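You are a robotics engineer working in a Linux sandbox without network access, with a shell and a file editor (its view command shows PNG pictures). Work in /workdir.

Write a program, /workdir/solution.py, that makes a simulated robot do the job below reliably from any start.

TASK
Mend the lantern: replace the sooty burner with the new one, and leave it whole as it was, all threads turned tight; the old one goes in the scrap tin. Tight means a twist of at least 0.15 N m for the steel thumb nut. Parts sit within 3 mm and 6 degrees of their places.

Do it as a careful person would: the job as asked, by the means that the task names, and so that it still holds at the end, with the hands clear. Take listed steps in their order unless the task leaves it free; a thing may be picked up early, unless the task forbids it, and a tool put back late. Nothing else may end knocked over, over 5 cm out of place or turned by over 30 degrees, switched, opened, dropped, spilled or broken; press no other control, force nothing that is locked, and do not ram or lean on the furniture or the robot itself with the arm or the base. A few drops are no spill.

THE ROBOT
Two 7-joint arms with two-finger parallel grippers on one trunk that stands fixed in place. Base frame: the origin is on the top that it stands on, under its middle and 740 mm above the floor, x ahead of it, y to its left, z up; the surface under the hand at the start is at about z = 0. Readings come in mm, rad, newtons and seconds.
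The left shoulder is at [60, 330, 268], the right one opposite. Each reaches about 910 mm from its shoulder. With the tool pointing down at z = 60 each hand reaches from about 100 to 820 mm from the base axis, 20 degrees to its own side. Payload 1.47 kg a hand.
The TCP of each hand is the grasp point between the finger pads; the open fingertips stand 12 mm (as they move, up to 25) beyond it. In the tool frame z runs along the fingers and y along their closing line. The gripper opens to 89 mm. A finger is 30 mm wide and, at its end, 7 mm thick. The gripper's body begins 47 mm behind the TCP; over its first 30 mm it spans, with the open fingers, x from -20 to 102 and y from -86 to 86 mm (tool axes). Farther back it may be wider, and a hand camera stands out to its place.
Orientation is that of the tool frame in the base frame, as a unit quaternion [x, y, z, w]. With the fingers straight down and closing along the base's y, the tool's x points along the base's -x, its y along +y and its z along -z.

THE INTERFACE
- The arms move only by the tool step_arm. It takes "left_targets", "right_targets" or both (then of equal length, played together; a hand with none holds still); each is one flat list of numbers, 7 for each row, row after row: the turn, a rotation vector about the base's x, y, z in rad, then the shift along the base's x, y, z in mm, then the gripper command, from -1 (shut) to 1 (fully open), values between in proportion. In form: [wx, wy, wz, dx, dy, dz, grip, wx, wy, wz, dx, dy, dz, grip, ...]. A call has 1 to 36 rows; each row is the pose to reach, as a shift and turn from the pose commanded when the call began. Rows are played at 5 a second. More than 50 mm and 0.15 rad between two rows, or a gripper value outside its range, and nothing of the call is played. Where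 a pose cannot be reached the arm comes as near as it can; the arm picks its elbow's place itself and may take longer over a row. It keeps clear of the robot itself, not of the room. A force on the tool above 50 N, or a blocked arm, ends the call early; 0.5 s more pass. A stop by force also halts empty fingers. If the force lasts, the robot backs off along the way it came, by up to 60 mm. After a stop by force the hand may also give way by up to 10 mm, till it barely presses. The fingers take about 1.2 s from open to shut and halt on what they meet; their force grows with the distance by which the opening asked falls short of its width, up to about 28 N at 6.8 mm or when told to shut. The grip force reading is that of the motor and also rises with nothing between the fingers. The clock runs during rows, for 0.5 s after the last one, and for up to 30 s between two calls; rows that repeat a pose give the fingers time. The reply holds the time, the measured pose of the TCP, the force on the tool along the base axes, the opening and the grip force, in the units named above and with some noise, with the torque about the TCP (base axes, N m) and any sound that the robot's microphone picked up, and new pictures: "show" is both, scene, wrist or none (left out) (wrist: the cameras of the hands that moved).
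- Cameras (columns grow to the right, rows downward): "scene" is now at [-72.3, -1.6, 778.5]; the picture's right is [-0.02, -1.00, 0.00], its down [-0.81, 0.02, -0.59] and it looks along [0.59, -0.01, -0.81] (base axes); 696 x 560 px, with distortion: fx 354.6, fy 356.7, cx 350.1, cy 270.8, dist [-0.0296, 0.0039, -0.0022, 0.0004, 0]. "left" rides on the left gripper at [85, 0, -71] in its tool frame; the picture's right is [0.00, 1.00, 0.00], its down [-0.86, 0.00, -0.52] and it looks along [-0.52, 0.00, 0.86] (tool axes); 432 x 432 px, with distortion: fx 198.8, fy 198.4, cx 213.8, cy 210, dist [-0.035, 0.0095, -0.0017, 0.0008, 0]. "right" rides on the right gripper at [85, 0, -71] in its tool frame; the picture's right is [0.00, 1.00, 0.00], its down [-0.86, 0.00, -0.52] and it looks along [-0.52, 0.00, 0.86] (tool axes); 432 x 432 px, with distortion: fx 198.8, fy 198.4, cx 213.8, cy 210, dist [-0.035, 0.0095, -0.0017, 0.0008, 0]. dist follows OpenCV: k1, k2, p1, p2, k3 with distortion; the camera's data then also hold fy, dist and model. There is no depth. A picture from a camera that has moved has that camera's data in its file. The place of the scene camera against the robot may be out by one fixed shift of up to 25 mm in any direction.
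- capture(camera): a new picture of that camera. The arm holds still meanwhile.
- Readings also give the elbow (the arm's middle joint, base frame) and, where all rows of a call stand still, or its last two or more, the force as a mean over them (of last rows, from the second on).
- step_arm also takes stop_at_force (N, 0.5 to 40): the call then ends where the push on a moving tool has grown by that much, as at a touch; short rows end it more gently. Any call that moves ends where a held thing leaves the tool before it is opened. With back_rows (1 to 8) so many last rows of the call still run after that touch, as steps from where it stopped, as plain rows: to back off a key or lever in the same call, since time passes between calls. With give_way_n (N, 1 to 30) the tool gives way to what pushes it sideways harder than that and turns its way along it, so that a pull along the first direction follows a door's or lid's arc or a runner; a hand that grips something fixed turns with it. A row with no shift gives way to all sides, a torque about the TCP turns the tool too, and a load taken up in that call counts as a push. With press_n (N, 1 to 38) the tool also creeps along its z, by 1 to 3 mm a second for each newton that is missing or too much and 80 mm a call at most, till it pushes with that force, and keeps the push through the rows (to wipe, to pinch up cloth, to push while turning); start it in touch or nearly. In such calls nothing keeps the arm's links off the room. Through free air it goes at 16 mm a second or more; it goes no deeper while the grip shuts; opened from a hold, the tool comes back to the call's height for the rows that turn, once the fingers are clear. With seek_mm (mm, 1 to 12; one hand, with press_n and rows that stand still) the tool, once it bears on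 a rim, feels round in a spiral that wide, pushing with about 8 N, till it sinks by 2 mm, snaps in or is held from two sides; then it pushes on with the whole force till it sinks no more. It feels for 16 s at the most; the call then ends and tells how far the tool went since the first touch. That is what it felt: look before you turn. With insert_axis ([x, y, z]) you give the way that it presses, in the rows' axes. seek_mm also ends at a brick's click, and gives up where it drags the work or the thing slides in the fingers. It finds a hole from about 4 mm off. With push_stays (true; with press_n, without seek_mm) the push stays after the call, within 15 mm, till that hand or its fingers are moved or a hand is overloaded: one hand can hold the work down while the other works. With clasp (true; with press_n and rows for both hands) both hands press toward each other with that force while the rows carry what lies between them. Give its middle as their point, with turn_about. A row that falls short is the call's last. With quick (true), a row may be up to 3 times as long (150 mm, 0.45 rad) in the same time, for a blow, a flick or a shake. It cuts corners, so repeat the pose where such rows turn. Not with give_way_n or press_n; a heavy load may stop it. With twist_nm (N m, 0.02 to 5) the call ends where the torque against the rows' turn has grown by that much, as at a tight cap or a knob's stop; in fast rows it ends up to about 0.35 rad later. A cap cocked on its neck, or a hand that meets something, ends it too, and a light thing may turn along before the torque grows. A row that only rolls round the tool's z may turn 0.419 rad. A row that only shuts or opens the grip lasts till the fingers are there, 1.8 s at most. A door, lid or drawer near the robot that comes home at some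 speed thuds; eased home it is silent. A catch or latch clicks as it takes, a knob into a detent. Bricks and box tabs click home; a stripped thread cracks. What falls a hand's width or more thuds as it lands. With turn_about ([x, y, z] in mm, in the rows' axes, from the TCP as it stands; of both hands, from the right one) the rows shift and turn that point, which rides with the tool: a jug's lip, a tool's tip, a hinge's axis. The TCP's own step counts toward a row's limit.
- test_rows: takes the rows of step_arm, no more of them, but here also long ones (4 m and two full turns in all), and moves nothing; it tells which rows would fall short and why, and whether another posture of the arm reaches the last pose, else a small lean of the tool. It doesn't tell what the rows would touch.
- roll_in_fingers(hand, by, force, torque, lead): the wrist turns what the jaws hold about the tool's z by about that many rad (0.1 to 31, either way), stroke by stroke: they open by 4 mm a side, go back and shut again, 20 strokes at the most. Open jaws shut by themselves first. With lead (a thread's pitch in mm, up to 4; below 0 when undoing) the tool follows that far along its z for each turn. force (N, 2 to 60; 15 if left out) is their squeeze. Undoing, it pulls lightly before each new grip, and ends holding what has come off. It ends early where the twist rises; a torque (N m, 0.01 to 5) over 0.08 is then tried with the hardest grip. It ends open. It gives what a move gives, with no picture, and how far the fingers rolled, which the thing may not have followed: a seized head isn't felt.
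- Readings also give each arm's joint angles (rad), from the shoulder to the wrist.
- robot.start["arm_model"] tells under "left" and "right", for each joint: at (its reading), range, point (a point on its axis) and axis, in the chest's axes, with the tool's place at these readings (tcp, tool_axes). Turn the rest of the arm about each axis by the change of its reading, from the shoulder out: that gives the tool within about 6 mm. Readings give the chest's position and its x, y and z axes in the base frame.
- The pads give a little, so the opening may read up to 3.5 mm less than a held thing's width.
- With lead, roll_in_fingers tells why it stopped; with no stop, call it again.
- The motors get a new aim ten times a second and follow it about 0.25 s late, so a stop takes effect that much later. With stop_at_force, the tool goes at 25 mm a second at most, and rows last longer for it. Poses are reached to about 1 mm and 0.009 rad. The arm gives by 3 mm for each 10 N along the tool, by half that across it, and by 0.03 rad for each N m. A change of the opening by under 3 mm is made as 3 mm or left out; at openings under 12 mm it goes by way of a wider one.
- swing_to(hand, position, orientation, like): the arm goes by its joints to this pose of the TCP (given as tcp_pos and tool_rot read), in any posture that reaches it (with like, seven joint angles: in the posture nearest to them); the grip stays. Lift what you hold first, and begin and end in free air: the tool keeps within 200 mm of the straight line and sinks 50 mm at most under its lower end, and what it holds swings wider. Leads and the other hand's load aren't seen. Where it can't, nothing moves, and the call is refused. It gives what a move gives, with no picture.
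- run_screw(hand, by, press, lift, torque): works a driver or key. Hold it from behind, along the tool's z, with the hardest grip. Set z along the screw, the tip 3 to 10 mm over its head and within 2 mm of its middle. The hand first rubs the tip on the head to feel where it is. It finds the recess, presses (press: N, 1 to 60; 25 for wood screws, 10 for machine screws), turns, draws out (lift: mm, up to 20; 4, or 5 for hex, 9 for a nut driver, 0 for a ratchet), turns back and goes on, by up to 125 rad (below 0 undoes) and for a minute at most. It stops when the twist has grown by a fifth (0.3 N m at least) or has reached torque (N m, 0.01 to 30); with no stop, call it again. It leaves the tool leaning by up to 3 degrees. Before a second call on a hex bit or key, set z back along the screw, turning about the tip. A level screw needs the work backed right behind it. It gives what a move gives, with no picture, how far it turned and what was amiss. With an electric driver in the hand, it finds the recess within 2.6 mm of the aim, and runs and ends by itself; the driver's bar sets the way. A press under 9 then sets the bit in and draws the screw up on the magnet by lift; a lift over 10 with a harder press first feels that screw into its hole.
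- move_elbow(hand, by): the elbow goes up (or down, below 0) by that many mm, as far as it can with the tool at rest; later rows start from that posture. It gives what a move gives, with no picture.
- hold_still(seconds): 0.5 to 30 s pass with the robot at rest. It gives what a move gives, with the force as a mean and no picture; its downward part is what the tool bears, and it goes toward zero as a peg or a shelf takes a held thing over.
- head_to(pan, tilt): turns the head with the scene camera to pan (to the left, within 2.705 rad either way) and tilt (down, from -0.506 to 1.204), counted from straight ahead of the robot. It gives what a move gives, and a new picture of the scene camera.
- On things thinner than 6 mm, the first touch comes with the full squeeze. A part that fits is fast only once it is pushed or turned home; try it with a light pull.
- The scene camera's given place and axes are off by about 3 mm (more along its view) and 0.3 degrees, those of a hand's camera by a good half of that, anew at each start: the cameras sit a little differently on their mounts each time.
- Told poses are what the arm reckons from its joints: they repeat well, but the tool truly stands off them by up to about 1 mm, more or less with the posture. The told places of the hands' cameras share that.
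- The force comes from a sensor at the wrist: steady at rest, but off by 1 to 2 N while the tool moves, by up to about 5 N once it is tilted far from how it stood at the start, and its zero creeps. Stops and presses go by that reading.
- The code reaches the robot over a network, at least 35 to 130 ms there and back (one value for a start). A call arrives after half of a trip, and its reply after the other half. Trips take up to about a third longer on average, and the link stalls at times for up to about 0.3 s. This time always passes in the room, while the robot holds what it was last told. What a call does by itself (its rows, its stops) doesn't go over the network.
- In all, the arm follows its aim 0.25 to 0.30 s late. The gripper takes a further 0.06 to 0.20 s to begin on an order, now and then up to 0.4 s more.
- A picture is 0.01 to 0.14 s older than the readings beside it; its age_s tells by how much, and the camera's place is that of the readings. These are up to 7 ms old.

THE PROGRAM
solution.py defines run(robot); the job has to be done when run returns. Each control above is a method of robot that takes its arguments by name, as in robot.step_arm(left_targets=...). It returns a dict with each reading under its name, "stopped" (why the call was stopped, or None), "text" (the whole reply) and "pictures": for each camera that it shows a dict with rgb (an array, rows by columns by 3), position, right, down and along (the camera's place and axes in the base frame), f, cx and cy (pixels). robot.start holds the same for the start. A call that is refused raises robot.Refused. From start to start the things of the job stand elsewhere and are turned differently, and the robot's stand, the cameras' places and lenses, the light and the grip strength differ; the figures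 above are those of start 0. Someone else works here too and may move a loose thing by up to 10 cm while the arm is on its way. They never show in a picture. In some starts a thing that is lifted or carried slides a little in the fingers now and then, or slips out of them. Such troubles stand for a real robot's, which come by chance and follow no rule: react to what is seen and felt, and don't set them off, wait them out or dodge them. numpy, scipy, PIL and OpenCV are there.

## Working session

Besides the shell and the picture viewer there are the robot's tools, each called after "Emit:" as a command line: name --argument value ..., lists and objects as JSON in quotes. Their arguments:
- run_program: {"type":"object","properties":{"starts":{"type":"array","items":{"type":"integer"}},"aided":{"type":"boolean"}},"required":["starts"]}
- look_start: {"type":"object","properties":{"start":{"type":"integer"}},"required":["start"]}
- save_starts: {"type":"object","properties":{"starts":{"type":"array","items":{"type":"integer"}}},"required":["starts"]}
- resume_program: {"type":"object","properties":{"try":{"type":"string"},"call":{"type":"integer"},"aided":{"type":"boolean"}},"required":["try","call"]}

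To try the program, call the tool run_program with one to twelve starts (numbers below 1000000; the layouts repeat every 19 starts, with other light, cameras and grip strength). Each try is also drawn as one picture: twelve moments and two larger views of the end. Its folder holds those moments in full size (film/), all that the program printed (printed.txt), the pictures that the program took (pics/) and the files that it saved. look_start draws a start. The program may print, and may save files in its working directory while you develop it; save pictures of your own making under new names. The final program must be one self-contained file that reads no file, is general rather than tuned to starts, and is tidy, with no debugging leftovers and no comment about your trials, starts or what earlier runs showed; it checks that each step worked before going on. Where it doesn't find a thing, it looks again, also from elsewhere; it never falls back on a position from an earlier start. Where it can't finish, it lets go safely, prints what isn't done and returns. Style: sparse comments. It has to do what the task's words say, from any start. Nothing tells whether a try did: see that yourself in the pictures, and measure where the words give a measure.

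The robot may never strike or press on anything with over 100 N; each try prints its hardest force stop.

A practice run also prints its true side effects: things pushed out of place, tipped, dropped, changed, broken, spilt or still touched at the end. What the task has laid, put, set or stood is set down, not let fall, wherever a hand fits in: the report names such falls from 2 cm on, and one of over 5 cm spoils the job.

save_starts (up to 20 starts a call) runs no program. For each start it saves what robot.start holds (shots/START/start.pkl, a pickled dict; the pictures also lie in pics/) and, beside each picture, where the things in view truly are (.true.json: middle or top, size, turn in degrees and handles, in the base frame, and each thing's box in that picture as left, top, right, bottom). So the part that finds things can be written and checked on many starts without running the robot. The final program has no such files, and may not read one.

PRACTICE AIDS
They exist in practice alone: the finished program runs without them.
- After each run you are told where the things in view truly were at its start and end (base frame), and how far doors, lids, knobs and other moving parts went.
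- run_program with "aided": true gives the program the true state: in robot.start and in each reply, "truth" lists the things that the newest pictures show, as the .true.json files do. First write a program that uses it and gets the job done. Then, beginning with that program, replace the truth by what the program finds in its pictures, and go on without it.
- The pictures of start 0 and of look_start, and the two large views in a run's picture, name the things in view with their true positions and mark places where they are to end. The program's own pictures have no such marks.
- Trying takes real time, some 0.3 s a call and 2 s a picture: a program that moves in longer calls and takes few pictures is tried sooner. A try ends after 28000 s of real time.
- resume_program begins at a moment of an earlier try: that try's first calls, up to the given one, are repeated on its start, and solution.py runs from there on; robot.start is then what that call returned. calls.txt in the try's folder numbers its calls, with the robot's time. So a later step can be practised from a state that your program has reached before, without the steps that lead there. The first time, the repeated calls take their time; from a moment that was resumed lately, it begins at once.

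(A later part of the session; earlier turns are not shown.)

```bash
cd /workdir && cat src/60_planner.py src/80_job.py
```

```text
# ---------------------------------------------------------------- planning

STROKE = 90 * DEG


@dataclass
class Way:
    """How a hand gets at a thing: it is empty at poses[0], holds it at poses[1], and is clear with it at poses[-1]."""
    side: str
    poses: np.ndarray
    joints: np.ndarray
    cost: float


class Planner:
    def __init__(self, arms, table):
        self.arms, self.table, self.worker = arms, table, None
        self.dead_ends = []         # (side, tool pose) to which no route was found

    def clearance(self, side, joints, load=NO_BALLS, ignore=(), now=False):
        """For rows of joint angles, the room to spare beyond the safety margins.

        The other arm is taken to make way, unless it counts as it stands now.
        """
        own = body(side, joints, load)
        link = np.append(BALL_LINK, np.full(len(load), 8))
        moving = own[:, link > 1]
        centres, radii = moving[..., :3], moving[..., 3]
        things = [thing.balls_at(thing.place) for thing in self.table.things
                  if thing.place is not None and thing not in ignore]
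        other = body(OTHER[side], self.arms[OTHER[side]].joints)[0, now | (BALL_LINK < 2)]
        wall_margin = max(48 - 5 * len(self.dead_ends), 25)
        over = np.maximum(centres[..., 2] - Room.CLUTTER_HEIGHT, 0)
        spare = np.min([apart(moving, other) - 20,
                        apart(moving, TRUNK) - 8,
                        apart(moving, np.vstack([NO_BALLS, *things])) - 5,
                        Room.inside(centres, self.table.room.walls).min(-1, initial=1e3) - radii - wall_margin,
                        np.hypot(on_grid(self.table.room.free, centres), over) - radii - 12,
                        np.where(link[link > 1] < 7, centres[..., 2] - radii - 15, 1e3)], 0)
        hand, root = own[:, link > 4, None], own[:, None, link < 3]
        folded = norm(hand[..., :3] - root[..., :3]) - hand[..., 3] - root[..., 3] - 12
        return np.minimum(spare.min(1), folded.min((1, 2)))

    def follow(self, side, paths, ignore=(), loads=None):
        """The best Way along each path of tool poses, or None; `loads` must be clear at the paths' ends."""
        paths = np.array(paths)
        best = [None] * len(paths)
        for swivel in (0.0, 0.45, -0.45) if len(paths) else ():
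            joints, valid = postures(side, paths, swivel)
            joints = joints.reshape(len(paths), -1, 7)
            usable = np.flatnonzero(valid.reshape(len(paths), -1).all(1) & (np.ptp(joints, axis=1).max(1) < 2.6))
            if not len(usable):
                continue
            spares = self.clearance(side, joints[usable].reshape(-1, 7), ignore=ignore).reshape(len(usable), -1)
            for k, spare in zip(usable, spares.min(1)):
                slack = np.minimum(joints[k] - LOWEST, HIGHEST - joints[k]).min()
                crowding = max(260 - norm(paths[k, -1, :2, 3] - FOOT[OTHER[side]]), 0)
                cost = (max(40 - spare, 0) + 60 * max(0.35 - slack, 0) + 0.3 * crowding
                        + 30 * abs(swivel) + 2 * abs(joints[k, 0, 6]))
                cost += 150 * sum(side == tried and min(gap(T, end) for T in paths[k]) < 40
                                  for tried, end in self.dead_ends)
                if spare < 0 or best[k] and best[k].cost < cost:
                    continue
                if loads is None or self.clearance(side, joints[k, -1], *loads[k])[0] > 0:
                    best[k] = Way(side, paths[k], joints[k], cost)
        return best

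    def ways(self, side, thing, place, seated, grips):
        """For each grip that has one, the best Way to take the thing from that place or put it there."""
        base, paths, owners = self.table.lantern.place, [], []
        for k, grip in enumerate(grips):
            tool = place @ grip
            height, angle = tool[2, 3] - base[2, 3], wrap(2 * (yaw_of(tool) - yaw_of(base))) / 2
            if not seated:
                lift = 68 - thing.balls_at(place)[:, 2].min() + thing.bulk[:, 2].min()
                options = [[backed(tool, 48), tool, raised(tool, lift / 2), raised(tool, lift)]]
            elif thing.shape is NUT:
                high = raised(tool, 256 - height)
                options = [[spun(high, -STROKE / 2), tool, spun(tool, -STROKE), high]]
                options *= int(abs(angle - STROKE / 2) < 0.1)
            elif not thing.yaws[0] * DEG <= abs(angle) + 1e-6 <= thing.yaws[1] * DEG:
                options = []
            elif thing.shape is GLOBE:
                lifted = raised(tool, 46)
                options = [[raised(tool, 56), tool, lifted, out]
                           for out in (pose(95 * base[:3, 1]) @ lifted, pose(-95 * base[:3, 1]) @ lifted,
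                                       raised(tool, 140))]
            else:
                high = raised(tool, grip[2, 3] + 196 - height)
                options = [[high, tool, between(tool, high, 0.5), high]]
            paths += options
            owners += [k] * len(options)
        ignore = [thing, *self.table.assembly] if seated else [thing]
        ignore += [self.table.tin] * int(gap(self.table.tin.place, place) < 50)
        loads = [(thing.balls_at(inverse(grips[k])), set(ignore) - {self.table.lantern}) for k in owners]
        found = {}
        for k, way in zip(owners, self.follow(side, paths, ignore, loads)):
            if way:
                way.cost += 0.4 * (way.poses[-1] - way.poses[1])[2, 3]
                found[k] = way if k not in found or way.cost < found[k].cost else found[k]
        return found

    def effort(self, way):
        return 3 * abs(way.joints[0] - self.arms[way.side].joints).max() + 60 * (way.side != self.worker)

    def transfer(self, thing, start, seated, goals, into_seat):
        """The best (pick, put, goal) for moving a thing from start to one of the goals, earlier ones preferred."""
        picks = {side: self.ways(side, thing, start, seated, thing.grips) for side in HANDS}
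        plans = []
        for rank, goal in enumerate(goals):
            if any(rank > found + 5 and cost < 220 or rank > found + 30 for found, cost, _ in plans):
                break
            for side, options in picks.items():
                takes = list(options.values())
                puts = self.ways(side, thing, goal, into_seat, [thing.grips[k] for k in options])
                for k, put in puts.items():
                    swing = abs(put.joints[-1] - takes[k].joints[-1]).max()
                    plans.append((rank, takes[k].cost + put.cost + self.effort(takes[k]) + 4 * swing + 3 * rank,
                                  (takes[k], put, goal)))
        return min(plans, key=lambda plan: plan[1])[2] if plans else None

    def stopover(self, thing, spots, goals, into_seat):
        """The best of the spots at which to change the grip or the hand on the way to one of the goals."""
        options = []
        for spot in spots:
            first = len(options) < 8 and self.transfer(thing, thing.place, thing.seated, [spot], False)
            second = first and self.transfer(thing, spot, False, goals, into_seat)
            if second:
                options.append((sum(way.cost for way in first[:2] + second[:2]), spot))
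        if not options:
            raise Trouble(f"neither hand can move the {thing.name}")
        return min(options, key=lambda option: option[0])[1]

    def spots(self, thing, near, sides=HANDS):
        """Free points on the table for a thing, the handiest first."""
        points = GRID[::7, ::7].reshape(-1, 2)
        size = (norm(thing.bulk[:, :2]) + thing.bulk[:, 3]).max()
        edge = on_grid(self.table.room.margin, points) - size
        spare = np.minimum(on_grid(self.table.room.free, points), norm(points) - 110)
        for foot in FOOT.values():
            spare = np.minimum(spare, norm(points - foot) - 110)
        for other in self.table.things:
            if other is not thing and not other.seated:
                bulk = other.balls_at(other.place)
                spare = np.minimum(spare, (cdist(points, bulk[:, :2]) - bulk[:, 3]).min(1))
        strain = np.array([np.maximum(abs(norm(points - FOOT[side]) - 460) - 160, 0) for side in sides]).min(0)
        cost = (norm(points - near[:2]) + 4 * np.maximum(85 + size - spare, 0) + 2 * np.maximum(170 - edge, 0)
                + 3 * strain)
        free = (spare > size + 25) & (edge > 50) & (strain < 90)
        return points[free][np.argsort(cost[free])]

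    def route(self, side, goal):
        """Postures to pass on the way to the goal, or None."""
        arm = self.arms[side]
        start, others = arm.joints, (arm.load_balls, [arm.load], True)
        ends = np.array([start, goal])
        needed = min(self.clearance(side, ends, *others).min() - 2, 8)
        floor = min(np.subtract(*body(side, ends, arm.load_balls)[:, sum(BALL_LINK < 7):, 2:].T).min() - 12, 45)

        def clear(a, b):
            line = np.linspace(a, b, 3 + int((abs(b - a) * (25, 25, 15, 20, 10, 10, 5)).max()))
            hand = body(side, line, arm.load_balls)[:, sum(BALL_LINK < 7):]
            return (hand[..., 2] - hand[..., 3]).min() > floor and self.clearance(side, line, *others).min() > needed

        if clear(start, goal):
            return [goal]
        tools = [tool_at(side, joints) for joints in np.linspace(start, goal, 5)]
        low, nodes = max(tools[0][2, 3], tools[-1][2, 3]), [start, goal]
        for tool, joints in product(tools, ends):
            out = tool[:2, 3] - FOOT[side]
            lattice = [downward(*(FOOT[side] + out * reach / norm(out)), height, np.arctan2(out[1], out[0]))
                       for reach in (norm(out), 190, 240, 400, 560) for height in (low, low + 50, low + 130, 400, 480)]
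            options, valid = postures(side, lattice, joints[2])
            options[:, 6] = joints[6]
            nodes += list(options[valid & (self.clearance(side, options, *others) > needed)])
        scaled = np.array(nodes) * (1, 1.5, 0.5, 1.5, 0.3, 0.3, 0.3)
        lengths = cdist(scaled, scaled) + 0.15
        for end, k in product((0, 1), range(len(nodes))):
            lengths[end, k] = lengths[k, end] = lengths[end, k] * clear(nodes[end], nodes[k])
        for _ in range(600):
            onward, chain = dijkstra(lengths, indices=1, return_predecessors=True)[1], [0]
            while onward[chain[-1]] >= 0:
                chain.append(onward[chain[-1]])
            blocked = [(a, b) for a, b in zip(chain[1:], chain[2:-1]) if not clear(nodes[a], nodes[b])]
            if len(chain) == 1:
                break
            if not blocked:
                return [nodes[k] for k in chain[1:]]
            lengths[blocked[0]] = lengths[blocked[0][::-1]] = 0
        return None

    def rests(self, side, busy):
        """Postures in which the arm is clear of the room and of the busy balls, the best first."""
        joints, valid = postures(side, [downward(*(FOOT[side] + reach * out), 390, np.arctan2(out[1], out[0]))
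                                        for reach in (240, 320, 440) for out in circle(24)])
        room = apart(body(side, joints)[:, BALL_LINK > 1], busy).min(1)
        spare = self.clearance(side, joints, now=True)
        change = abs(joints - self.arms[side].joints).max(1)
        score = (np.minimum(room, 150) + 3 * np.minimum(room, 40) + 3 * np.minimum(spare, 25)
                 - 30 * (joints[:, 0] + 0.4) ** 2 - 40 * (change > 0.1))
        usable = valid & (spare > 0) & (room > 10)
        return joints[usable][np.argsort(-score[usable])]

    def viewpoints(self, point, height):
        """Ways to poses from which a hand's camera sees the point, the handiest first."""
        tools = [[downward(*(point[:2] - back * out), height, np.arctan2(out[1], out[0]))]
                 for back in (30, 100) for out in circle(12)]
        ways = [way for side in HANDS for way in self.follow(side, tools) if way]
        return sorted(ways, key=lambda way: way.cost + self.effort(way))

    def awkwardness(self, place):
        """How hard it is for the better arm to get at all parts of a lantern that stands there, and that arm."""
        here, costs = self.table.lantern.place, []
        self.table.set_lantern(place)
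        for side in HANDS:
            worst = 0.0
            for part in self.table.seated:
                if worst < np.inf:
                    ways = self.ways(side, part, part.place, True, part.grips).values()
                    worst = max(worst, min([way.cost - 0.4 * (way.poses[-1] - way.poses[1])[2, 3] for way in ways],
                                           default=np.inf))
            costs.append((worst, side))
        self.table.set_lantern(here)
        return min(costs)

    def haul(self, goal):
        """The best Way to carry the whole lantern in a straight line to the goal, or None."""
        start, whole = self.table.lantern.place, self.table.assembly
        line = np.linspace(start[:2, 3], goal[:2, 3], 12)
        fixed = np.min([on_grid(self.table.room.free, line), norm(line) - 60, norm(line - (45, 0)) - 30,
                        norm(line - (-80, 0)) - 30, *[norm(line - foot) - 65 for foot in FOOT.values()]], 0)
        low = np.vstack([thing.balls_at(thing.place) for thing in self.table.things if thing not in whole])
        loose = (cdist(line, low[:, :2]) - low[:, 3]).min(1)
        if fixed.min() < min(fixed[[0, -1]].min() - 2, 85) or loose[-1] < 72:
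            return None
        lift = 14 if loose.min() > min(loose[[0, -1]].min() - 2, 82) else 58
        paths = [[backed(start @ grip, 62), start @ grip,
                  *[raised(between(start, goal, share), lift) @ grip for share in (0, 0.5, 1)],
                  goal @ grip, backed(goal @ grip, 62)] for grip in self.table.lantern.grips]
        ways = [way for side in HANDS for way in self.follow(side, paths, whole) if way]
        for way in ways:
            way.cost += lift + 0.6 * (np.pi - tilt_of(way.poses[1])) / DEG
        return min(ways, key=lambda way: way.cost + self.effort(way), default=None)

    def workplace(self):
        """Where the lantern is best worked on, if not where it stands."""
        here = self.table.lantern.place
        best, best_cost = None, self.awkwardness(here)[0]
        if best_cost < 42:
            return None
        found = 0
        for point in self.spots(self.table.lantern, here[:3, 3])[:60]:
            goal = standing(*point, here[2, 3], yaw_of(here))
            cost = self.awkwardness(goal)[0]
            way = cost < best_cost and self.haul(goal)
            if way:
                found += 1
                cost += 0.3 * way.cost + 0.03 * gap(here, goal)
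                best, best_cost = (goal, cost) if cost < best_cost else (best, best_cost)
            if found > 7:
                break
        return best


# ---------------------------------------------------------------- the job

class Job:
    ATTEMPTS = 6

    def __init__(self, robot):
        self.table = Table()
        self.handler = Handler(robot, self.table)
        self.arms, self.eyes, self.planner = self.handler.arms, self.handler.eyes, self.handler.planner
        self.start_balls = np.vstack([arm.balls for arm in self.arms.values()])
        self.start_views = [self.eyes.start_view(arm) for arm in self.arms.values()]
        self.head_views = []

    def steps(self):
        table = self.table
        return [("find the lantern, the new burner and the scrap tin", self.survey),
                ("bring the lantern within easy reach", self.bring_near),
                *[(f"take off the {part.name}", partial(self.take_off, part))
                  for part in (*table.nuts, table.hood, table.globe)],
                ("put the sooty burner in the scrap tin", self.scrap),
                *[(f"fit the {part.name}", partial(self.fit, part))
                  for part in (table.new, table.globe, table.hood, *table.nuts)],
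                ("stand the lantern where it stood", self.put_back),
                ("move the hands clear", self.handler.clear_the_view)]

    def map_table(self):
        """Place the things that are still unknown by their colours, and map the room around them."""
        table, views = self.table, self.head_views + self.start_views
        table.room = None
        for thing in (table.lantern, table.new, table.tin):
            if thing.place is None or thing.lost:
                for point in self.eyes.patches(thing, views, (150, 0), 800)[:1]:
                    self.eyes.settle(thing, standing(*point))
                    thing.lost = True
        screens = [thing.wrapped(25) for thing in table.things]
        table.room = Room([view.behind(screens) for view in views], self.start_balls)

    def survey(self):
        table = self.table
        if not self.head_views:
            self.head_views += self.eyes.head_views()
            self.map_table()
        self.handler.clear_the_view()
        self.head_views += self.eyes.head_views((-1.0, 0.0, 1.0))
        self.map_table()
        for thing in (table.lantern, table.new, table.tin):
            if thing.place is None:
                self.eyes.settle(thing, standing(300, 0))
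                thing.lost = True
            if thing.lost:
                self.handler.locate(thing)
        self.eyes.calibrate_head(self.head_views)
        self.map_table()

    def bring_near(self):
        goal = self.planner.workplace()
        if goal is not None:
            self.handler.haul(goal)
        cost, self.planner.worker = self.planner.awkwardness(self.table.lantern.place)
        if cost == np.inf:
            raise Trouble("neither hand can work on the lantern where it stands")

    def is_home(self):
        place, home = self.table.lantern.place, self.table.home
        return gap(place, home) < 25 and norm(turn_between(place, home)) < 15 * DEG

    def put_back(self):
        if not self.is_home():
            self.handler.haul(self.table.home)
        if not self.is_home():
            raise Trouble("the lantern did not arrive")

    def spots(self, part, sides=HANDS):
        return [standing(*point, 0, yaw_of(part.place) + turn)
                for point in self.planner.spots(part, self.table.lantern.place[:3, 3], sides)[:30]
                for turn in (0, np.pi / 2)]

    def move(self, part, goals, holder=None):
        """Bring the part to one of the goals, by way of the table where one grip won't do."""
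        into_seat = holder is self.table.lantern
        plan = self.planner.transfer(part, part.place, part.seated, goals(), into_seat)
        if not plan:
            spot = self.planner.stopover(part, self.spots(part), goals(), into_seat)
            self.move(part, lambda: [spot])
            return self.move(part, goals, holder)
        pick, put, goal = plan
        if (part.seated or into_seat) and not self.arms[pick.side].calibrated:
            self.handler.calibrate(self.arms[pick.side])
            return self.move(part, goals, holder)
        self.handler.take(part, pick, put.joints)
        return self.handler.put(put, goal, holder)

    def take_off(self, part):
        if part.seated:
            self.move(part, lambda: self.spots(part, [self.planner.worker]))

    def scrap(self):
        old, tin = self.table.old, self.table.tin
        if old.seated or gap(old.place, tin.place) > 25:
            self.move(old, lambda: [tin.place @ standing(0, 0, 4, turn) @ standing(0, 5)
                                    for turn in np.arange(0, 360, 45) * DEG], tin)

    def fit(self, part):
        lantern = self.table.lantern
        turns = np.arange(0, 360, 45) * DEG if part.shape is NUT else (0,)
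        if not part.seated:
            self.move(part, lambda: [spun(lantern.place @ part.seat, turn) for turn in turns], lantern)

    def recover(self):
        """Get the hand clear, find what is lost and set down what is held."""
        self.handler.back_off()
        for thing in self.table.things:
            if thing.lost:
                self.handler.locate(thing)
        for arm in self.arms.values():
            for spot in self.spots(arm.load, [arm.side]) if arm.load else ():
                ways = self.planner.ways(arm.side, arm.load, spot, False, [arm.grip])
                if ways:
                    self.handler.put(ways[0], spot, None)
                    break

    def attempt(self, name, step):
        for count in range(self.ATTEMPTS):
            try:
                if count:
                    self.recover()
                step()
                return True
            except Trouble as trouble:
                print(f"While trying to {name}: {trouble}")
        return False

    def work(self):
        steps = self.steps()
        while steps and self.attempt(*steps[0]):
            del steps[0]
        if steps:
            self.attempt("let go safely", self.recover)
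            print("Not done:", "; ".join(name for name, _ in steps))
        else:
            print("The lantern is mended.")


def run(robot):
    Job(robot).work()
```

```bash
cd /workdir && cat src/70_handling.py; cat dev/dbg.py dev/mk.py dev/ed.py
```

```text
# ---------------------------------------------------------------- handling

THREAD = 5.8                # from where a nut rides on the top of its thread down to its seat
LEAD = 0.25                 # a nut's travel in one stroke
NUT_OPENING = 28.5
TIGHT, TIGHT_ENOUGH = 0.21, 0.175
MISSES = np.array(list(product(np.arange(-4, 4.1, 0.25), repeat=2)))


class Handler:
    def __init__(self, robot, table):
        self.arms = {side: Arm(robot, side) for side in HANDS}
        self.table = table
        self.eyes, self.planner = Eyes(robot, self.arms, table), Planner(self.arms, table)
        self.close_in = None        # while a hand is among the things: its arm, its opening and the poses of its way

    # -- getting about

    def travel(self, arm, goal):
        route = self.planner.route(arm.side, goal)
        for via in route or ():
            count = int(np.ceil((abs(via - arm.joints) / (0.9, 1, 1, 1.2, 2, 2, 9)).max()))
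            if not all(arm.swing(joints) for joints in np.linspace(arm.joints, via, count + 1)[1:]):
                return False
        return route is not None

    def park(self, arm, busy):
        return any(abs(joints - arm.joints).max() < 0.1 or self.travel(arm, joints)
                   for joints in self.planner.rests(arm.side, busy)[:3])

    def clear_the_view(self):
        points = [(500, 0, 0), *[thing.place[:3, 3] for thing in self.table.things]]
        sight_lines = balls(*[(point, (-70, 0, 780), 40) for point in points]) - (0, 0, 0, 130)
        for arm in self.arms.values():
            self.park(arm, sight_lines)

    def go(self, way, end=0, later=()):
        """Bring the hand to one end of its way, with the other arm clear of it."""
        arm, other = self.arms[way.side], self.arms[OTHER[way.side]]
        sweep = np.linspace(arm.joints, way.joints[end], 6)
        for joints in ([*sweep, *later], sweep, sweep[3:], []):
            busy = body(way.side, np.vstack([way.joints, *joints])).reshape(-1, 4)
            if not len(joints):
                self.park(arm, other.balls)
            if (self.park(other, busy) or apart(other.balls, busy).min() > 5) and self.travel(arm, way.joints[end]):
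                arm.glide(way.poses[end])
                return arm
        self.planner.dead_ends.append((way.side, way.poses[end]))
        raise Trouble(f"there is no free way for the {way.side} arm")

    def back_off(self):
        """Leave the things by the way that the hand came, with its load if it has one."""
        if self.close_in:
            (arm, opening, poses), self.close_in = self.close_in, None
            if not arm.load:
                arm.set_opening(opening)
            first, *others = poses[2:] if arm.load else poses[:1]
            clear = backed(arm.aim, max((first - arm.aim)[2, 3], 0))
            if gap(clear, arm.aim) > 25:
                arm.glide(backed(arm.aim, 20), 4 if arm.load else 7)
            for goal in (clear, *[T for T in others if T[2, 3] > clear[2, 3] - 2]):
                arm.glide(goal, 15, rest=1)

    # -- looking

    def look(self, arm, thing):
        view = self.eyes.hand_view(arm)
        if arm.load:
            self.eyes.check_grip(arm, view)
        if thing and thing.seated:
            self.eyes.confirm(self.table.lantern, [view])
        if thing:
            self.eyes.confirm(thing, [view])
        return view

    def views_of(self, point, height, sides=HANDS):
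        """Yield (arm, view) of a point from one side after another."""
        yaws = []
        for way in self.planner.viewpoints(point, height):
            yaw = yaw_of(way.poses[0])
            if way.side in sides and all(abs(wrap(yaw - used)) > 1.4 for used in yaws):
                yaws.append(yaw)
                arm = self.go(way)
                if not arm.load:
                    arm.set_opening(WIDE)
                yield arm, self.eyes.hand_view(arm)

    def likely_points(self, thing):
        yield thing.place[:2, 3]
        self.clear_the_view()
        yield from self.eyes.patches(thing, self.eyes.head_views(), (150, 0), 1000)

    def locate(self, thing):
        for point in self.likely_points(thing):
            views = []
            for _, view in islice(self.views_of(point, 290), 3):
                views.append(view)
                if self.eyes.find(thing, views, point):
                    return
        raise Trouble(f"the {thing.name} is not to be found")

    def calibrate(self, arm):
        if not arm.calibrated:
            views = [view for _, view in islice(self.views_of(self.table.lantern.place[:2, 3], 262, [arm.side]), 3)]
            if views:
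                self.eyes.confirm(self.table.lantern, views)
                self.eyes.calibrate_hand(arm, views)

    # -- taking and putting

    def reach(self, thing, way, later=()):
        """Bring the open fingers round the thing, as it is seen on arriving. Returns the arm and its way's poses."""
        expected = thing.place
        arm = self.go(way, 0, later)
        arm.set_opening(thing.opening)
        self.look(arm, thing)
        if self.table.home is None:
            self.table.home = self.table.lantern.place
        poses = thing.place @ inverse(expected) @ way.poses
        self.close_in = arm, thing.opening, poses
        arm.glide(poses[0])
        arm.ease(backed(poses[0], -gap(poses[0], poses[1])))
        return arm, poses

    @staticmethod
    def pinch(arm, thing):
        arm.set_opening(SHUT)
        if not -min(4, thing.width / 2) < arm.width - thing.width < 4:
            thing.lost = not thing.seated
            raise Trouble(f"the fingers did not close on the {thing.name}")

    def take(self, thing, way, later):
        arm, poses = self.reach(thing, way, later)
        if thing.seated and thing.shape is NUT:
            self.unscrew(arm, thing)
        self.pinch(arm, thing)
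        arm.load, arm.grip, thing.seated = thing, inverse(thing.place) @ arm.tool, False
        arm.ease(raised(arm.aim, max(thing.depth + 4, 8)), 2)
        self.back_off()

    def put(self, way, goal, holder):
        """Set the load down on the table, or into the holder: the lantern or the tin."""
        expected = holder.place if holder else np.eye(4)
        arm = self.go(way, -1)
        thing = arm.load
        self.look(arm, holder)
        shift = holder.place @ inverse(expected) if holder else np.eye(4)
        goal, poses = shift @ goal, shift @ way.poses
        self.close_in = arm, thing.opening, poses
        for above in poses[:1:-1]:
            if above[2, 3] - poses[1][2, 3] > 30:
                arm.glide(above @ inverse(poses[1]) @ goal @ arm.grip, 15)
        if holder is self.table.lantern:
            goal = raised(goal, THREAD * (thing.shape is NUT))
            self.insert(arm, inverse(holder.place) @ goal)
        else:
            self.lower(arm, goal)
        thing.place = standing(*thing.place[:2, 3], goal[2, 3], yaw_of(thing.place))
        arm.load, thing.seated = None, holder is self.table.lantern
        if thing.seated and thing.shape is NUT:
            self.screw_on(arm, thing)
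        self.back_off()
        self.look(arm, thing)

    @staticmethod
    def lower(arm, goal):
        arm.ease(raised(goal @ arm.grip, 8))
        if arm.glide(raised(goal @ arm.grip, -6), 1.5, stop_at_force=2):
            raise Trouble(f"the {arm.load.name} found nothing to stand on")

    def insert(self, arm, seat):
        """Lower the load into its seat. Where it meets the rim, lift it and try the next likeliest point."""
        thing, lantern = arm.load, self.table.lantern
        chance = (1 + (norm(MISSES) / 1.4) ** 2) ** -2
        fits = 1 / (1 + (cdist(MISSES, MISSES) / thing.play) ** 4)
        arm.ease(raised(lantern.place @ seat @ arm.grip, thing.depth + 5))
        for _ in range(20):
            self.look(arm, lantern)
            goal = lantern.place @ seat
            tool = pose((*MISSES[np.argmax(fits @ chance)], 0)) @ goal @ arm.grip
            arm.glide(raised(tool, thing.depth + 3.5), 2)
            if arm.glide(raised(tool, -5), thing.play, stop_at_force=2 if thing.shape is NUT else 3):
                break
            *miss, height = (thing.place - goal)[:3, 3]
            if height < 2.6:
                return
            chance *= 1 - 0.97 / (1 + (norm(MISSES - miss) / thing.play) ** 6)
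            arm.glide(raised(arm.aim, max(thing.depth - height, 0) + 3.5), 2, rest=1)
        raise Trouble(f"the {thing.name} does not go into its seat")

    def haul(self, goal):
        """Carry the whole lantern by its cap, just clear of the table."""
        lantern, way = self.table.lantern, self.planner.haul(goal)
        if not way:
            raise Trouble("there is no free way for the lantern")
        arm, poses = self.reach(lantern, way)
        self.pinch(arm, lantern)
        grip = inverse(lantern.place) @ arm.tool
        try:
            arm.glide(poses[2], 3)
            arm.glide(poses[-3], 12, 0.06, rest=1)
        finally:
            self.table.set_lantern(standing(*(arm.tool @ inverse(grip))[:2, 3], 0, yaw_of(arm.tool @ inverse(grip))))
            lantern.lost = True
            if arm.width > lantern.width - 5:
                arm.glide(raised(lantern.place @ grip, 12), 5)
                arm.glide(raised(lantern.place @ grip, -3), 1.5, stop_at_force=6)
        self.back_off()
        self.look(arm, lantern)

    # -- the thumb nuts

    def stroke_ends(self, arm):
        """The tool's poses at the ends of the quarter turn that the hood leaves room for, the clockwise one last."""
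        middle = spun(arm.aim, -wrap(2 * (yaw_of(arm.aim) - yaw_of(self.table.lantern.place))) / 2)
        return [downward(*middle[:2, 3], 0, yaw_of(middle) + half) for half in (STROKE / 2, -STROKE / 2)]

    def regrip(self, arm, nut, tool):
        rows = [(T, NUT_OPENING) for T in (arm.aim, *arm.line(tool, turn=0.4))]
        arm.play([*rows, (tool, SHUT)])
        self.pinch(arm, nut)

    def unscrew(self, arm, nut):
        """Turn the nut until a light pull lifts it off its stud."""
        end, start = self.stroke_ends(arm)
        for stroke in range(40):
            height = nut.place[2, 3] + 30
            self.regrip(arm, nut, raised(start, height))
            if not arm.glide(raised(end, height + 0.75), turn=0.4 if stroke else 0.06, twist_nm=0.1) and not stroke:
                self.wrench(arm, nut, raised(start, height), 1)
            rise = min(nut.place[2, 3] - nut.seat[2, 3] + LEAD, THREAD)
            nut.place = raised(nut.place, nut.seat[2, 3] + rise - nut.place[2, 3])
            if stroke == 19:
                # Seen as it will be seen when it goes back on, the nut shows where to aim for the stud.
                self.look(arm, nut)
                nut.seat[:2, 3] = (inverse(self.table.lantern.place) @ nut.place)[:2, 3]
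            if rise == THREAD and arm.glide(raised(arm.aim, 7), 1, stop_at_force=2):
                nut.place = standing(*(arm.tool[:3, 3] - 30.3 * UP), yaw_of(nut.place))
                return
        raise Trouble(f"the {nut.name} does not come off")

    def screw_on(self, arm, nut):
        start, end = self.stroke_ends(arm)
        for stroke in range(40):
            height = nut.place[2, 3] + 30
            rise = nut.place[2, 3] - nut.seat[2, 3]
            self.regrip(arm, nut, raised(start, height))
            free = arm.glide(raised(end, height - 0.75), turn=0.4 if rise > 0.6 else 0.06, twist_nm=0.08)
            nut.place = raised(nut.place, -min(LEAD, rise))
            if not free and self.wrench(arm, nut, raised(start, height), -1) > TIGHT_ENOUGH:
                nut.place = raised(nut.place, nut.seat[2, 3] - nut.place[2, 3])
                return
        raise Trouble(f"the {nut.name} does not come tight")

    def wrench(self, arm, nut, start, sense):
        """Turn the nut hard by its flats, pressing the lantern down so that it stays.

        Returns the twist that was reached at least twice.
        """
        widths = {}
        for angle in (30 * DEG, 15 * DEG, 0):
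            self.regrip(arm, nut, spun(start, sense * angle))
            widths[angle] = arm.width
        arm.set_opening(NUT_OPENING)
        unloaded, twists, press = arm.rest(), [0.0], 0.0
        self.regrip(arm, nut, raised(spun(start, sense * min(widths, key=widths.get)), 0.5))
        arm.glide(raised(arm.aim, -1))
        for step in range(8):
            sink = min(0.6 * (int(press < 4) - int(press > 7)), arm.aim[2, 3] - start[2, 3] + 3.2)
            arm.glide(raised(spun(arm.aim, sense * 3 * DEG), -sink))
            press, twist = arm.strain - unloaded
            twists.append(-sense * twist)
            if sorted(twists)[-2] > TIGHT if sense < 0 else step > 2 and max(twists[-2:]) < 0.06:
                break
        return sorted(twists)[-2]


# ======================= DEV ONLY =======================
import builtins, pickle, time, traceback, os
_log=open('log.txt','w'); _S={'n':0,'t':0,'truth':None,'shots':[],'job':None,'fits':[]}
def log(*a): builtins.print(*a,file=_log,flush=True)
def print(*a): builtins.print(f"[{_S['n']}]",*a); log('PRINT',*a)
def fmt(T): return 'None' if T is None else f'({T[0,3]:.1f} {T[1,3]:.1f} {T[2,3]:.1f} y{yaw_of(T)/DEG:.1f} t{tilt_of(T)/DEG:.1f})'
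_KEY={'lantern':'base','scrap tin':'lan scrap'}
def _true(thing,place=None):
    place=thing.place if place is None else place
    c=[t for t in _S['truth'] or [] if _KEY.get(thing.name,thing.name.replace('first ','').replace('second ','')) in t['name']]
    if not c: return ''
    t=min(c,key=lambda t:norm(np.array(t.get('centre') or t['top'])[:2]-place[:2,3])); y=t['yaw']*DEG; p=np.array(t.get('centre') or t['top'])
    if 'burner' in t['name']: p[:2]+=6*np.array([-np.sin(y),np.cos(y)])
    z=t.get('foot_top_z',[0])[0]
    return f"err({place[0,3]-p[0]:.1f} {place[1,3]-p[1]:.1f} {place[2,3]-z:.1f} y{0 if thing.round else wrap(yaw_of(place)-y)/DEG:.0f}) truetilt {t.get('tilt')}"
class _Robot:
    def __init__(s,r): s.r=r; s.start=r.start; s.Refused=r.Refused
    def __getattr__(s,name):
        def f(**kw):
            _S['n']+=1
            h=kw.get('hand') or ('left' if 'left_targets' in kw else 'right' if 'right_targets' in kw else _S.get('h')); _S['h']=h
            a={k:(len(v)//7 if k.endswith('targets') else np.round(v,2).tolist() if not isinstance(v,str) else v) for k,v in kw.items() if k not in('orientation','hand')}
            try: r=getattr(s.r,name)(**kw)
            except s.Refused as e: log(_S['n'],name,a,'REFUSED',e); raise
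            if r.get('pictures'): _S['truth']=r.get('truth'); _S['pic']=r['pictures']
            if name in('capture','head_to'):
                log(_S['n'],name,a)
                if name=='head_to': _S['shots'].append(dict(n=_S['n'],pic=r['pictures']['scene'],truth=r.get('truth'),state=_state(),side='scene'))
                return r
            R=Rotation.from_quat(r[h+'_tool_rot']).as_matrix(); _S['t']=r['t']
            log(_S['n'],r['t'],name[:5],h[0],' '.join(f'{k[-7:]}={v}' for k,v in a.items()),'->',r[h+'_tcp_pos'],f"y{np.degrees(np.arctan2(R[1,0],R[0,0])):.1f}",'F',r[h+'_contact_force'],'T',r[h+'_torque'][2],'w',r[h+'_gripper_width'],r[h+'_joint angles'] if name=='swing_to' else '',(r['stopped'] or '')[:90])
            for ln in r['text'].split('\n'):
                if ln and not ln.startswith(('left_','right_','chest','head pan','t:','stopped')) and 'joints allow' not in ln and 'so far' not in ln: log('   >>',ln[:300])
            return r
        return f
def _state():
    j=_S['job']
    if not hasattr(j,'arms'): return None
    T=j.table; th=[T.lantern,T.tin,*T.parts]
    return pickle.dumps(dict(things={t.name:{k:v for k,v in vars(t).items() if k in('place','seated','lost')} for t in th},
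        arms={h:dict({k:v for k,v in vars(a).items() if k not in('robot','load','mount','reply')},mount=vars(a.mount),load=a.load and a.load.name,reply={k:v for k,v in a.reply.items() if k not in('pictures','truth')}) for h,a in j.arms.items()},
        worker=j.planner.worker,home=j.table.home,head_shift=j.eyes.head_shift))
def _restore(j,blob,room=None):
    d=pickle.loads(blob); T=j.table; th={t.name:t for t in [T.lantern,T.tin,*T.parts]}
    for n,v in d['things'].items(): vars(th[n]).update(v)
    for h,v in d['arms'].items():
        a=j.arms[h]; vars(a.mount).update(v.pop('mount')); v['load']=th.get(v['load']); vars(a).update(v)
    j.planner.worker,j.table.home,j.eyes.head_shift=d['worker'],d['home'],d['head_shift']
    if room: T.room=Room.__new__(Room); vars(T.room).update(room)
_refine=refine
def refine(*a,**k):
    T,q=_refine(*a,**k); _S['fits'].append((T,q,a[1])); return T,q
def _spy(cls,name,after):
    f=getattr(cls,name)
    def g(self,*a,**k):
        n=len(_S['fits']); r=None
        try: r=f(self,*a,**k); return r
        finally: after(self,a,r,_S['fits'][n:])
    setattr(cls,name,g)
def _q(fits): return ' '.join(f'q{q:.2f}{np.round((inverse(S)@T)[:3,3],1).tolist()}' for T,q,S in fits)
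_spy(Eyes,'hand_view',lambda s,a,r,f:len(a)==1 and _S['shots'].append(dict(n=_S['n'],pic=_S['pic'][a[0].side],truth=_S['truth'],state=_state(),side=a[0].side)))
_spy(Eyes,'confirm',lambda s,a,r,f:log('  CONFIRM',a[0].name,'seated'*a[0].seated,fmt(a[0].place),_q(f),_true(a[0])))
_spy(Eyes,'find',lambda s,a,r,f:log('  FIND',a[0].name,r,fmt(a[0].place),_q(f),_true(a[0])))
_spy(Eyes,'check_grip',lambda s,a,r,f:log('  GRIP',a[0].load.name,fmt(a[0].load.place),_q(f),_true(a[0].load)))
_spy(Eyes,'calibrate_hand',lambda s,a,r,f:log('  CAL',a[0].side,len(a[1]),np.round(a[0].mount.error[:3],2),np.round(a[0].mount.error[3:]/DEG,2),'bias',np.round(a[0].bias,2),_q(f),_true(s.table.lantern)))
_spy(Eyes,'calibrate_head',lambda s,a,r,f:log('  HEAD',np.round(s.head_shift)))
_spy(Handler,'wrench',lambda s,a,r,f:log('  WRENCH',a[1].name,a[3],r))
def _mark(self,name,step,f=Job.attempt):
    log('STEP',name,'call',_S['n'],'t',_S['t'],'cpu',round(time.process_time()))
    _S.setdefault('states',{})[_S['n']]=(name,_state())
    return f(self,name,step)
Job.attempt=_mark
def run(robot):
    job=_S['job']=Job.__new__(Job)
    try:
        r=_Robot(robot)
        if RESUME:
            d=pickle.loads(RESUME); r.start=dict(robot.start,pictures={h:dict(d['pics'][h],rgb=np.zeros((432,432,3),np.uint8)) for h in HANDS})
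            job.__init__(r); _restore(job,d['state'],d['room']); _S['n']=d['n']; steps=job.steps(); job.steps=lambda:steps[[n for n,_ in steps].index(d['name']):]
        else: job.__init__(r)
        globals().get('probe',Job.work)(job)
    except Exception: print(traceback.format_exc())
    finally:
        log('END t',_S['t'],'cpu',round(time.process_time()))
        pickle.dump(dict(shots=_S['shots'],states=_S.get('states'),room=job.table.room and vars(job.table.room),start=r.start),open('rec.pkl','wb'))
# python dev/mk.py [final] | [run call] [probe.py]
import sys,glob,pickle,zlib,base64
a=sys.argv[1:]; s=''.join(open(f).read() for f in sorted(glob.glob('/workdir/src/*.py')))
if a[:1]!=['final']:
    extra=open(a.pop()).read() if a and a[-1].endswith('.py') else ''
    s+=open('/workdir/dev/dbg.py').read()
    if a:
        r=pickle.load(open(f'/workdir/runs/{a[0]}/rec.pkl','rb')); name,st=r['states'][int(a[1])]
        d=dict(name=name,state=st,room=r['room'],n=int(a[1]),pics={h:{k:v for k,v in r['start']['pictures'][h].items() if k!='rgb'} for h in('left','right')})
        s+=f"import zlib,base64\nRESUME=zlib.decompress(base64.b64decode({base64.b64encode(zlib.compress(pickle.dumps(d)))!r}))\n"
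    else: s+="RESUME=None\n"
    s+=extra
open('/workdir/solution.py','w').write(s); compile(s,'s','exec'); print(len(s))
def sub(f,a,b):
    import glob
    f=glob.glob(f'/workdir/src/{f}*')[0]; s=open(f).read(); assert s.count(a)==1,(f,a,s.count(a)); open(f,'w').write(s.replace(a,b))
def span(f,a,b,new):
    import glob
    f=glob.glob(f'/workdir/src/{f}*')[0]; s=open(f).read(); i=s.index(a); j=s.index(b,i) if b else len(s); open(f,'w').write(s[:i]+new+s[j:])
```

```bash
cd /workdir && cat dev/falls.py dev/s5.py dev/q1.py dev/rec.py dev/fake.py
```

```text
from rec import *
import re
def falls(pat='028*'):
    for run in sorted(glob.glob('/workdir/runs/'+pat)):
        R=None; frm=None
        for l in open(run+'/log.txt'):
            m=re.match(r'DROP .*?\(([-\d.]+) ([-\d.]+) ([-\d.]+) y([-\d.]+)',l)
            if m: frm=standing(float(m[1]),float(m[2]),float(m[3]),float(m[4])*DEG)
            m=re.match(r'FALLSHOTS (.*?) (\[.*?\]) (\[.*\])',l)
            if m:
                R=R or Rec(run.split('/')[-1]); c=np.array(eval(m[3])); ns=eval(m[2]); th=[t for t in R.T.parts if t.name==m[1]][0]
                shots=[s for s in R.shots if s['n'] in ns]; tr=None
                for s in shots:
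                    cand=[t for t in s['truth'] or [] if m[1].replace('first ','').replace('second ','') in t['name'] and norm(t['centre']-c)<30]
                    if cand: tr=cand[0]
                yield R,th,shots,tr,frm
def crop(v,c,mm,size=200):
    p=v.project(np.array([c],float))[0]; half=mm*v.focal[0]/apply(inverse(v.camera),c)[2]; k=size/2/half
    M=np.array([[k,0,size/2-k*p[0]],[0,k,size/2-k*p[1]]])
    return cv2.warpAffine(((v.rgb[...,::-1]/255)**0.8*255).astype(np.uint8),M,(size,size),flags=cv2.INTER_CUBIC)
if __name__=='__main__':
    rows={}
    for R,th,shots,tr,frm in falls():
        ims=[]
        for s in shots:
            arm,v=R.at(s)
            if arm: ims.append(crop(v,tr['centre'],th.radius*2+6,130))
        ims=(ims+[ims[0]*0]*6)[:6]; cv2.putText(ims[0],f"{R.name[-3:]} t{tr['tilt']}",(2,12),0,.4,(0,255,255))
        if tr['tilt']>5 or tr['centre'][2]<55: rows.setdefault('n' if th.shape is NUT else 'b',[]).extend(ims)
    for k in rows: mont(rows[k],f'/tmp/{k}.png',12)
from falls import *
TILTS={'grey':(0,90,180),'brass':(0,142),'soot':(0,142),'blue':(0,100),'glass':(0,102)}
MID={'grey':8,'brass':17,'soot':17,'blue':22,'glass':45}
def resting(shape,point,tilt):
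    T=pose(point,(tilt,0,0)); return raised(T,point[2]-min(apply(T,s.points)[:,2].min() for s in shape))
def lying(self,thing,views,points):
    middle=pose((0,0,MID[thing.colour])); shape=placed(thing.shape,inverse(middle)); views=self.among(thing,views); fits=[]
    step=thing.radius/10+0.5
    for point,tilt in product(points,TILTS[thing.colour]):
        flat=tilt%180==0 and thing.round
        T=resting(shape,point,-tilt*DEG)
        T=search(shape,T,views,7*step,step,(0,) if flat else np.arange(0,360,10)*DEG)[0]
        if not thing.round:
            T=refine(shape,T,views,(9,9,9,0.1,0.1,0))[0]
            T=max((search(shape,T@standing(0,0,0,a),views,0,2) for a in np.arange(0,360,4)*DEG),key=lambda f:f[1])[0]
        T,q=refine(shape,T,views,(9,9,9,0.1,0.1,0 if thing.round else 0.1))
        fits.append((T@inverse(middle),q))
    return fits
ims=[]
for R,th,shots,tr,frm in falls():
    if sys.argv[1]=='n' and th.shape is not NUT or sys.argv[1]=='b' and th.shape is NUT: continue
    V=[R.at(s) for s in shots]; V=[(s,v) for s,(a,v) in zip(shots,V) if a]
    far=[v for s,v in V if abs(v.camera[2,3]-360)<6]; close=[v for s,v in V if abs(v.camera[2,3]-360)>=6]
    th.lost=True; c=np.array(tr['centre']); t0=time.time()
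    pts=R.eyes.patches(th,far,frm[:2,3],450); d=[round(norm(p-c[:2])) for p in pts]
    print(R.name[-3:],th.name[:8],'t',tr['tilt'],c,'patch',d,end=' ')
    if not d or min(d)>30 or not close: print(); continue
    p=pts[int(np.argmin(d))]; fits=lying(R.eyes,th,close,[(*p,0)]); T,q=max(fits,key=lambda f:f[1])
    print(len(close),' '.join(f't{tilt_of(T)/DEG:.0f}:{q:.2f}' for T,q in fits),'low',round(min(apply(T,s.points)[:,2].min() for s in th.shape),1),round(time.time()-t0,1))
    ims+=[overlay(th.shape,T,v,200,text=R.name[-3:]) for v in (close*2)[:2]]
mont(ims,'/tmp/o'+sys.argv[1]+'.png',8)
def _truth_of(thing,near):
    c=[t for t in _S['truth'] or [] if thing.name.replace('first ','').replace('second ','') in t['name']]
    for o in _S['job'].table.nuts:
        if thing.shape is NUT and o is not thing: c=[t for t in c if norm(np.array(t['centre'])-apply(o.place,(0,0,7.5)))>9]
    return min(c,key=lambda t:norm(np.array(t['centre'])-near)) if c else None
def _loosen(H,arm,nut,start,tag):
    widths={}
    for angle in (30*DEG,15*DEG,0): H.regrip(arm,nut,spun(start,angle)); widths[angle]=arm.width
    arm.set_opening(NUT_OPENING); un=arm.rest(); press=0; out=[]
    H.regrip(arm,nut,raised(spun(start,min(widths,key=widths.get)),0.5)); arm.glide(raised(arm.aim,-1))
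    for k in range(14):
        sink=min(0.6*(int(press<4)-int(press>7)),arm.aim[2,3]-start[2,3]+3.2)
        arm.glide(raised(spun(arm.aim,1.5*DEG),-sink)); press,tw=arm.strain-un; out.append(round(float(-tw),2))
    print('LOOSEN',tag,out)
def probe(job):
    H=job.handler; T=job.table; rng=np.random.default_rng(int(abs(job.arms['left'].tool[0,3])*1000)+int(job.eyes.robot.start['pictures']['left']['rgb'].sum()%1000))
    for s in job.steps()[:2]: job.attempt(*s)
    unscrew=H.unscrew
    def un(arm,nut):
        H.unscrew=unscrew
        end,start=H.stroke_ends(arm); s=raised(start,186)
        _loosen(H,arm,nut,s,'initial'); H.screw_on(arm,nut); _loosen(H,arm,nut,s,'mine')
        unscrew(arm,nut)
    H.unscrew=un
    for part in (*T.nuts,T.hood,T.globe,T.old,T.new):
      try:
        new=part is T.new
        goals=[T.lantern.place@part.seat] if new else job.spots(part,[job.planner.worker])
        plan=job.planner.transfer(part,part.place,part.seated,goals,new)
        if not plan and new: new=False; plan=job.planner.transfer(part,part.place,False,job.spots(part),False)
        if not job.arms[plan[0].side].calibrated and part.seated:
            H.calibrate(job.arms[plan[0].side]); plan=job.planner.transfer(part,part.place,part.seated,goals,new)
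        pick,put,goal=plan; arm=job.arms[pick.side]; at_lantern=rng.random()<0.5 and (new or part.seated)
        if at_lantern and not new:
            bo=H.back_off; H.back_off=lambda:None
            try: H.take(part,pick,put.joints)
            finally: H.back_off=bo
            poses=H.close_in[2]; u=rng.random()
            if part is T.globe and u>.5: arm.glide(poses[2],10); arm.glide(between(poses[2],poses[3],2*u-1))
            elif part is T.globe: arm.glide(between(arm.aim,poses[2],2*u),10)
            else: arm.glide(raised(arm.aim,u*(poses[3]-arm.aim)[2,3]),10)
            lean=min(max(part.place[2,3]-part.seat[2,3]-part.depth-8,0)*0.4,8)
        else:
            H.take(part,pick,put.joints); H.go(put,-1); poses=put.poses; H.close_in=arm,part.opening,poses
            arm.glide(raised(arm.aim,-rng.uniform(0,135) if at_lantern else rng.uniform(-30,20 if part is T.globe else 90)),15); lean=8 if at_lantern else 35
        up=arm.aim; kick=rng.uniform(-1,1,2)*min(lean/3,2)
        arm.glide(pose((*kick,0))@up@pose(turn=(rng.uniform(-.5,.5)*lean*DEG,rng.uniform(-1,1)*lean*DEG,0)))
        log('DROP',part.name,'lantern' if at_lantern else 'table',fmt(part.place)); frm=part.place
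        arm.load=None; arm.set_opening(part.opening+6); arm.rest(); arm.glide(up); H.back_off()
        part.lost=True; part.place=standing(*frm[:2,3],0,yaw_of(frm)); n0=len(_S['shots']); t=None
        for a,v in islice(H.views_of(frm[:2,3],290),3): t=_truth_of(part,frm[:3,3]) or t
        if t is None: H.clear_the_view(); job.eyes.head_views((0,)); t=_truth_of(part,frm[:3,3])
        print('FELL',part.name,'lantern' if at_lantern else 'table',fmt(frm),t and (t['centre'],t['tilt'],t['foot_top_z'],'dist',round(norm(t['centre'][:2]-frm[:2,3])),'tolan',round(norm(t['centre'][:2]-T.lantern.place[:2,3]))))
        if t is None: continue
        c=np.array(t['centre']); part.place=standing(*c[:2],t['foot_top_z'][0],t['yaw']*DEG)
        for a,v in islice(H.views_of(c[:2],t['foot_top_z'][1]+85),3): pass
        log('FALLSHOTS',part.name,[s['n'] for s in _S['shots'][n0:]],list(c))
        if part.shape is not NUT and norm(c[:2]-T.lantern.place[:2,3])<9 and t['tilt']<6 or part.shape is NUT and t['foot_top_z'][0]>150 and t['tilt']<6:
            part.seated=True; part.lost=False
            part.place=standing(*(T.lantern.place@part.seat)[:2,3],t['foot_top_z'][0],t['yaw']*DEG if part is T.hood else yaw_of(T.lantern.place))
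            if part is not T.new: job.take_off(part)
      except Exception as e:
        print('ERR',part.name,repr(e)); log(traceback.format_exc())
        try:
            H.back_off()
        except Exception as e: print('ERR2',repr(e))
        if any(a.load for a in job.arms.values()): return
# offline replay of recorded shots
import glob,sys,pickle,time,os,types
sys.path.insert(0,'/workdir/dev'); os.chdir('/tmp')
exec(compile(''.join(open(f).read() for f in sorted(glob.glob('/workdir/src/*.py')))+open('/workdir/dev/dbg.py').read().split("_refine=refine")[0],'ALL','exec'))
print=builtins.print
from mont import mont
np.set_printoptions(suppress=True,precision=2,linewidth=170)
src=open('/workdir/dev/lib.py').read(); exec(src[src.index('def overlay'):src.index('def fmt')])
class Rec:
    def __init__(s,run):
        s.name=run; s.d=pickle.load(open(f'/workdir/runs/{run}/rec.pkl','rb')); s.shots=s.d['shots']
        s.job=Job(types.SimpleNamespace(start=s.d['start'])); s.T=s.job.table; s.eyes=s.job.eyes
    def at(s,shot):
        if isinstance(shot,int): shot=[x for x in s.shots if x['n']==shot][0]
        _restore(s.job,shot['state'],s.d['room']); _S['truth']=shot['truth']
        if shot['side']=='scene':
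            s.eyes.robot.head_to=lambda **k:dict(pictures=dict(scene=shot['pic'])); return None,s.eyes.head_views((0,))[0]
        arm=s.job.arms[shot['side']]; return arm,s.view(arm,shot)
    def view(s,arm,shot): return s.eyes.hand_view(arm,dict(pictures={arm.side:shot['pic']}))
def true(thing,truth=None,near=None):
    near=thing.place if near is None else near
    c=[t for t in truth or _S['truth'] or [] if _KEY.get(thing.name,thing.name.replace('first ','').replace('second ','')) in t['name']]
    if not c: return None
    t=min(c,key=lambda t:norm(np.array(t.get('centre') or t['top'])-near[:3,3])); y=t['yaw']*DEG; p=np.array(t.get('centre') or t['top'])
    if 'burner' in t['name']: p[:2]+=6*np.array([-np.sin(y),np.cos(y)])
    return standing(*p[:2],t.get('foot_top_z',[0])[0],y)
# kinematic stand-in to shake out code errors: vision is stubbed with the truth
from lib import *
class Fake:
    class Refused(Exception): pass
    def __init__(s,i):
        s.d=load(f'0{23 if i<10 else 24}_start{i}'); s.start=s.d['start']; s.r=dict(s.start,stopped=None); s.n=0; s.t=0; s.tw=0
        s.T={h:pose(s.start[h+'_tcp_pos'],Rotation.from_quat(s.start[h+'_tool_rot']).as_rotvec()) for h in HANDS}
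    def set(s,h,T,q=None,stopped=None):
        s.n+=1; s.T[h]=T; s.r=dict(s.r,stopped=stopped); s.r[h+'_tcp_pos']=T[:3,3]; s.r[h+'_tool_rot']=Rotation.from_matrix(T[:3,:3]).as_quat()
        if q is None:
            q,ok=postures(h,T,s.r[h+'_joint angles'][2]); q=q[0]
            if not ok[0]: print('UNREACH',fmt(T))
        s.r[h+'_joint angles']=q; return s.r
    def head_to(s,pan,tilt): return s.d['head'][int(np.argmin(abs(np.array([1.1,2.2,-1.1,-2.2,0])-pan)))]
    def capture(s,camera): s.pics=getattr(s,'pics',0)+1; return s.start
    def swing_to(s,hand,position,orientation,like): s.t+=2; return s.set(hand,pose(position,Rotation.from_quat(orientation).as_rotvec()),like)
    def hold_still(s,seconds):
        s.t+=.7
        for h in HANDS: s.r[h+'_torque']=[0,0,0]
        return s.r
    def step_arm(s,stop_at_force=None,twist_nm=None,**kw):
        (k,rows),=kw.items(); h=k.split('_')[0]; R=np.reshape(rows,(-1,7)); d=np.diff(np.vstack([np.zeros(7),R]),axis=0); s.t+=.6+.2*len(R)
        assert norm(d[:,3:6]).max()<=50 and norm(d[:,:3]).max()<=0.419 and len(R)<=36
        T=pose(turn=R[-1,:3])@s.T[h]; T[:3,3]=s.T[h][:3,3]+R[-1,3:6]; w=(R[-1,6]+1)/2*89; a=s.job.arms[h]; st=None
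        if w<1: w=s.cur.width
        s.r=dict(s.r); s.r[h+'_gripper_width']=w; s.r[h+'_torque']=[0,0,.25]
        if stop_at_force in(2,3,6) and R[-1,5]<0: T=raised(T,5); st='touch'
        if twist_nm==0.08 and s.cur.place[2,3]<156.1: st='twist'
        return s.set(h,T,None,st)
def sim(i):
    t=time.time(); R=Fake(i); tr={t['name']:t for r in R.d['head']+[R.start] for t in r['truth']}; s={'truth':list(tr.values())}
    TR={'lantern':truth(s,'base'),'new burner':truth(s,'new'),'scrap tin':standing(*tr['lan scrap']['top'][:2],0,tr['lan scrap']['yaw']*DEG)}
    def find(self,thing,views,near): self.settle(thing,TR.pop(thing.name,thing.place)); return True
    Eyes.find=find; Eyes.confirm=Eyes.check_grip=lambda *a:None; Eyes.calibrate_hand=lambda s,arm,v:setattr(arm,'calibrated',True)
    def reach(self,thing,way,*a): R.cur=thing; print(thing.name[:3]+':'+way.side[0],end=' '); return _reach(self,thing,way,*a)
    Handler.reach=reach
    print(i,end=' '); R.job=Job(R); R.job.work(); print('    calls',R.n,'pics',R.pics,'t',round(R.t),'cpu',round(time.time()-t),R.job.eyes.head_shift.round(),flush=True)
_reach=Handler.reach
if __name__=='__main__':
    for i in map(int,sys.argv[1:]): sim(i)
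```

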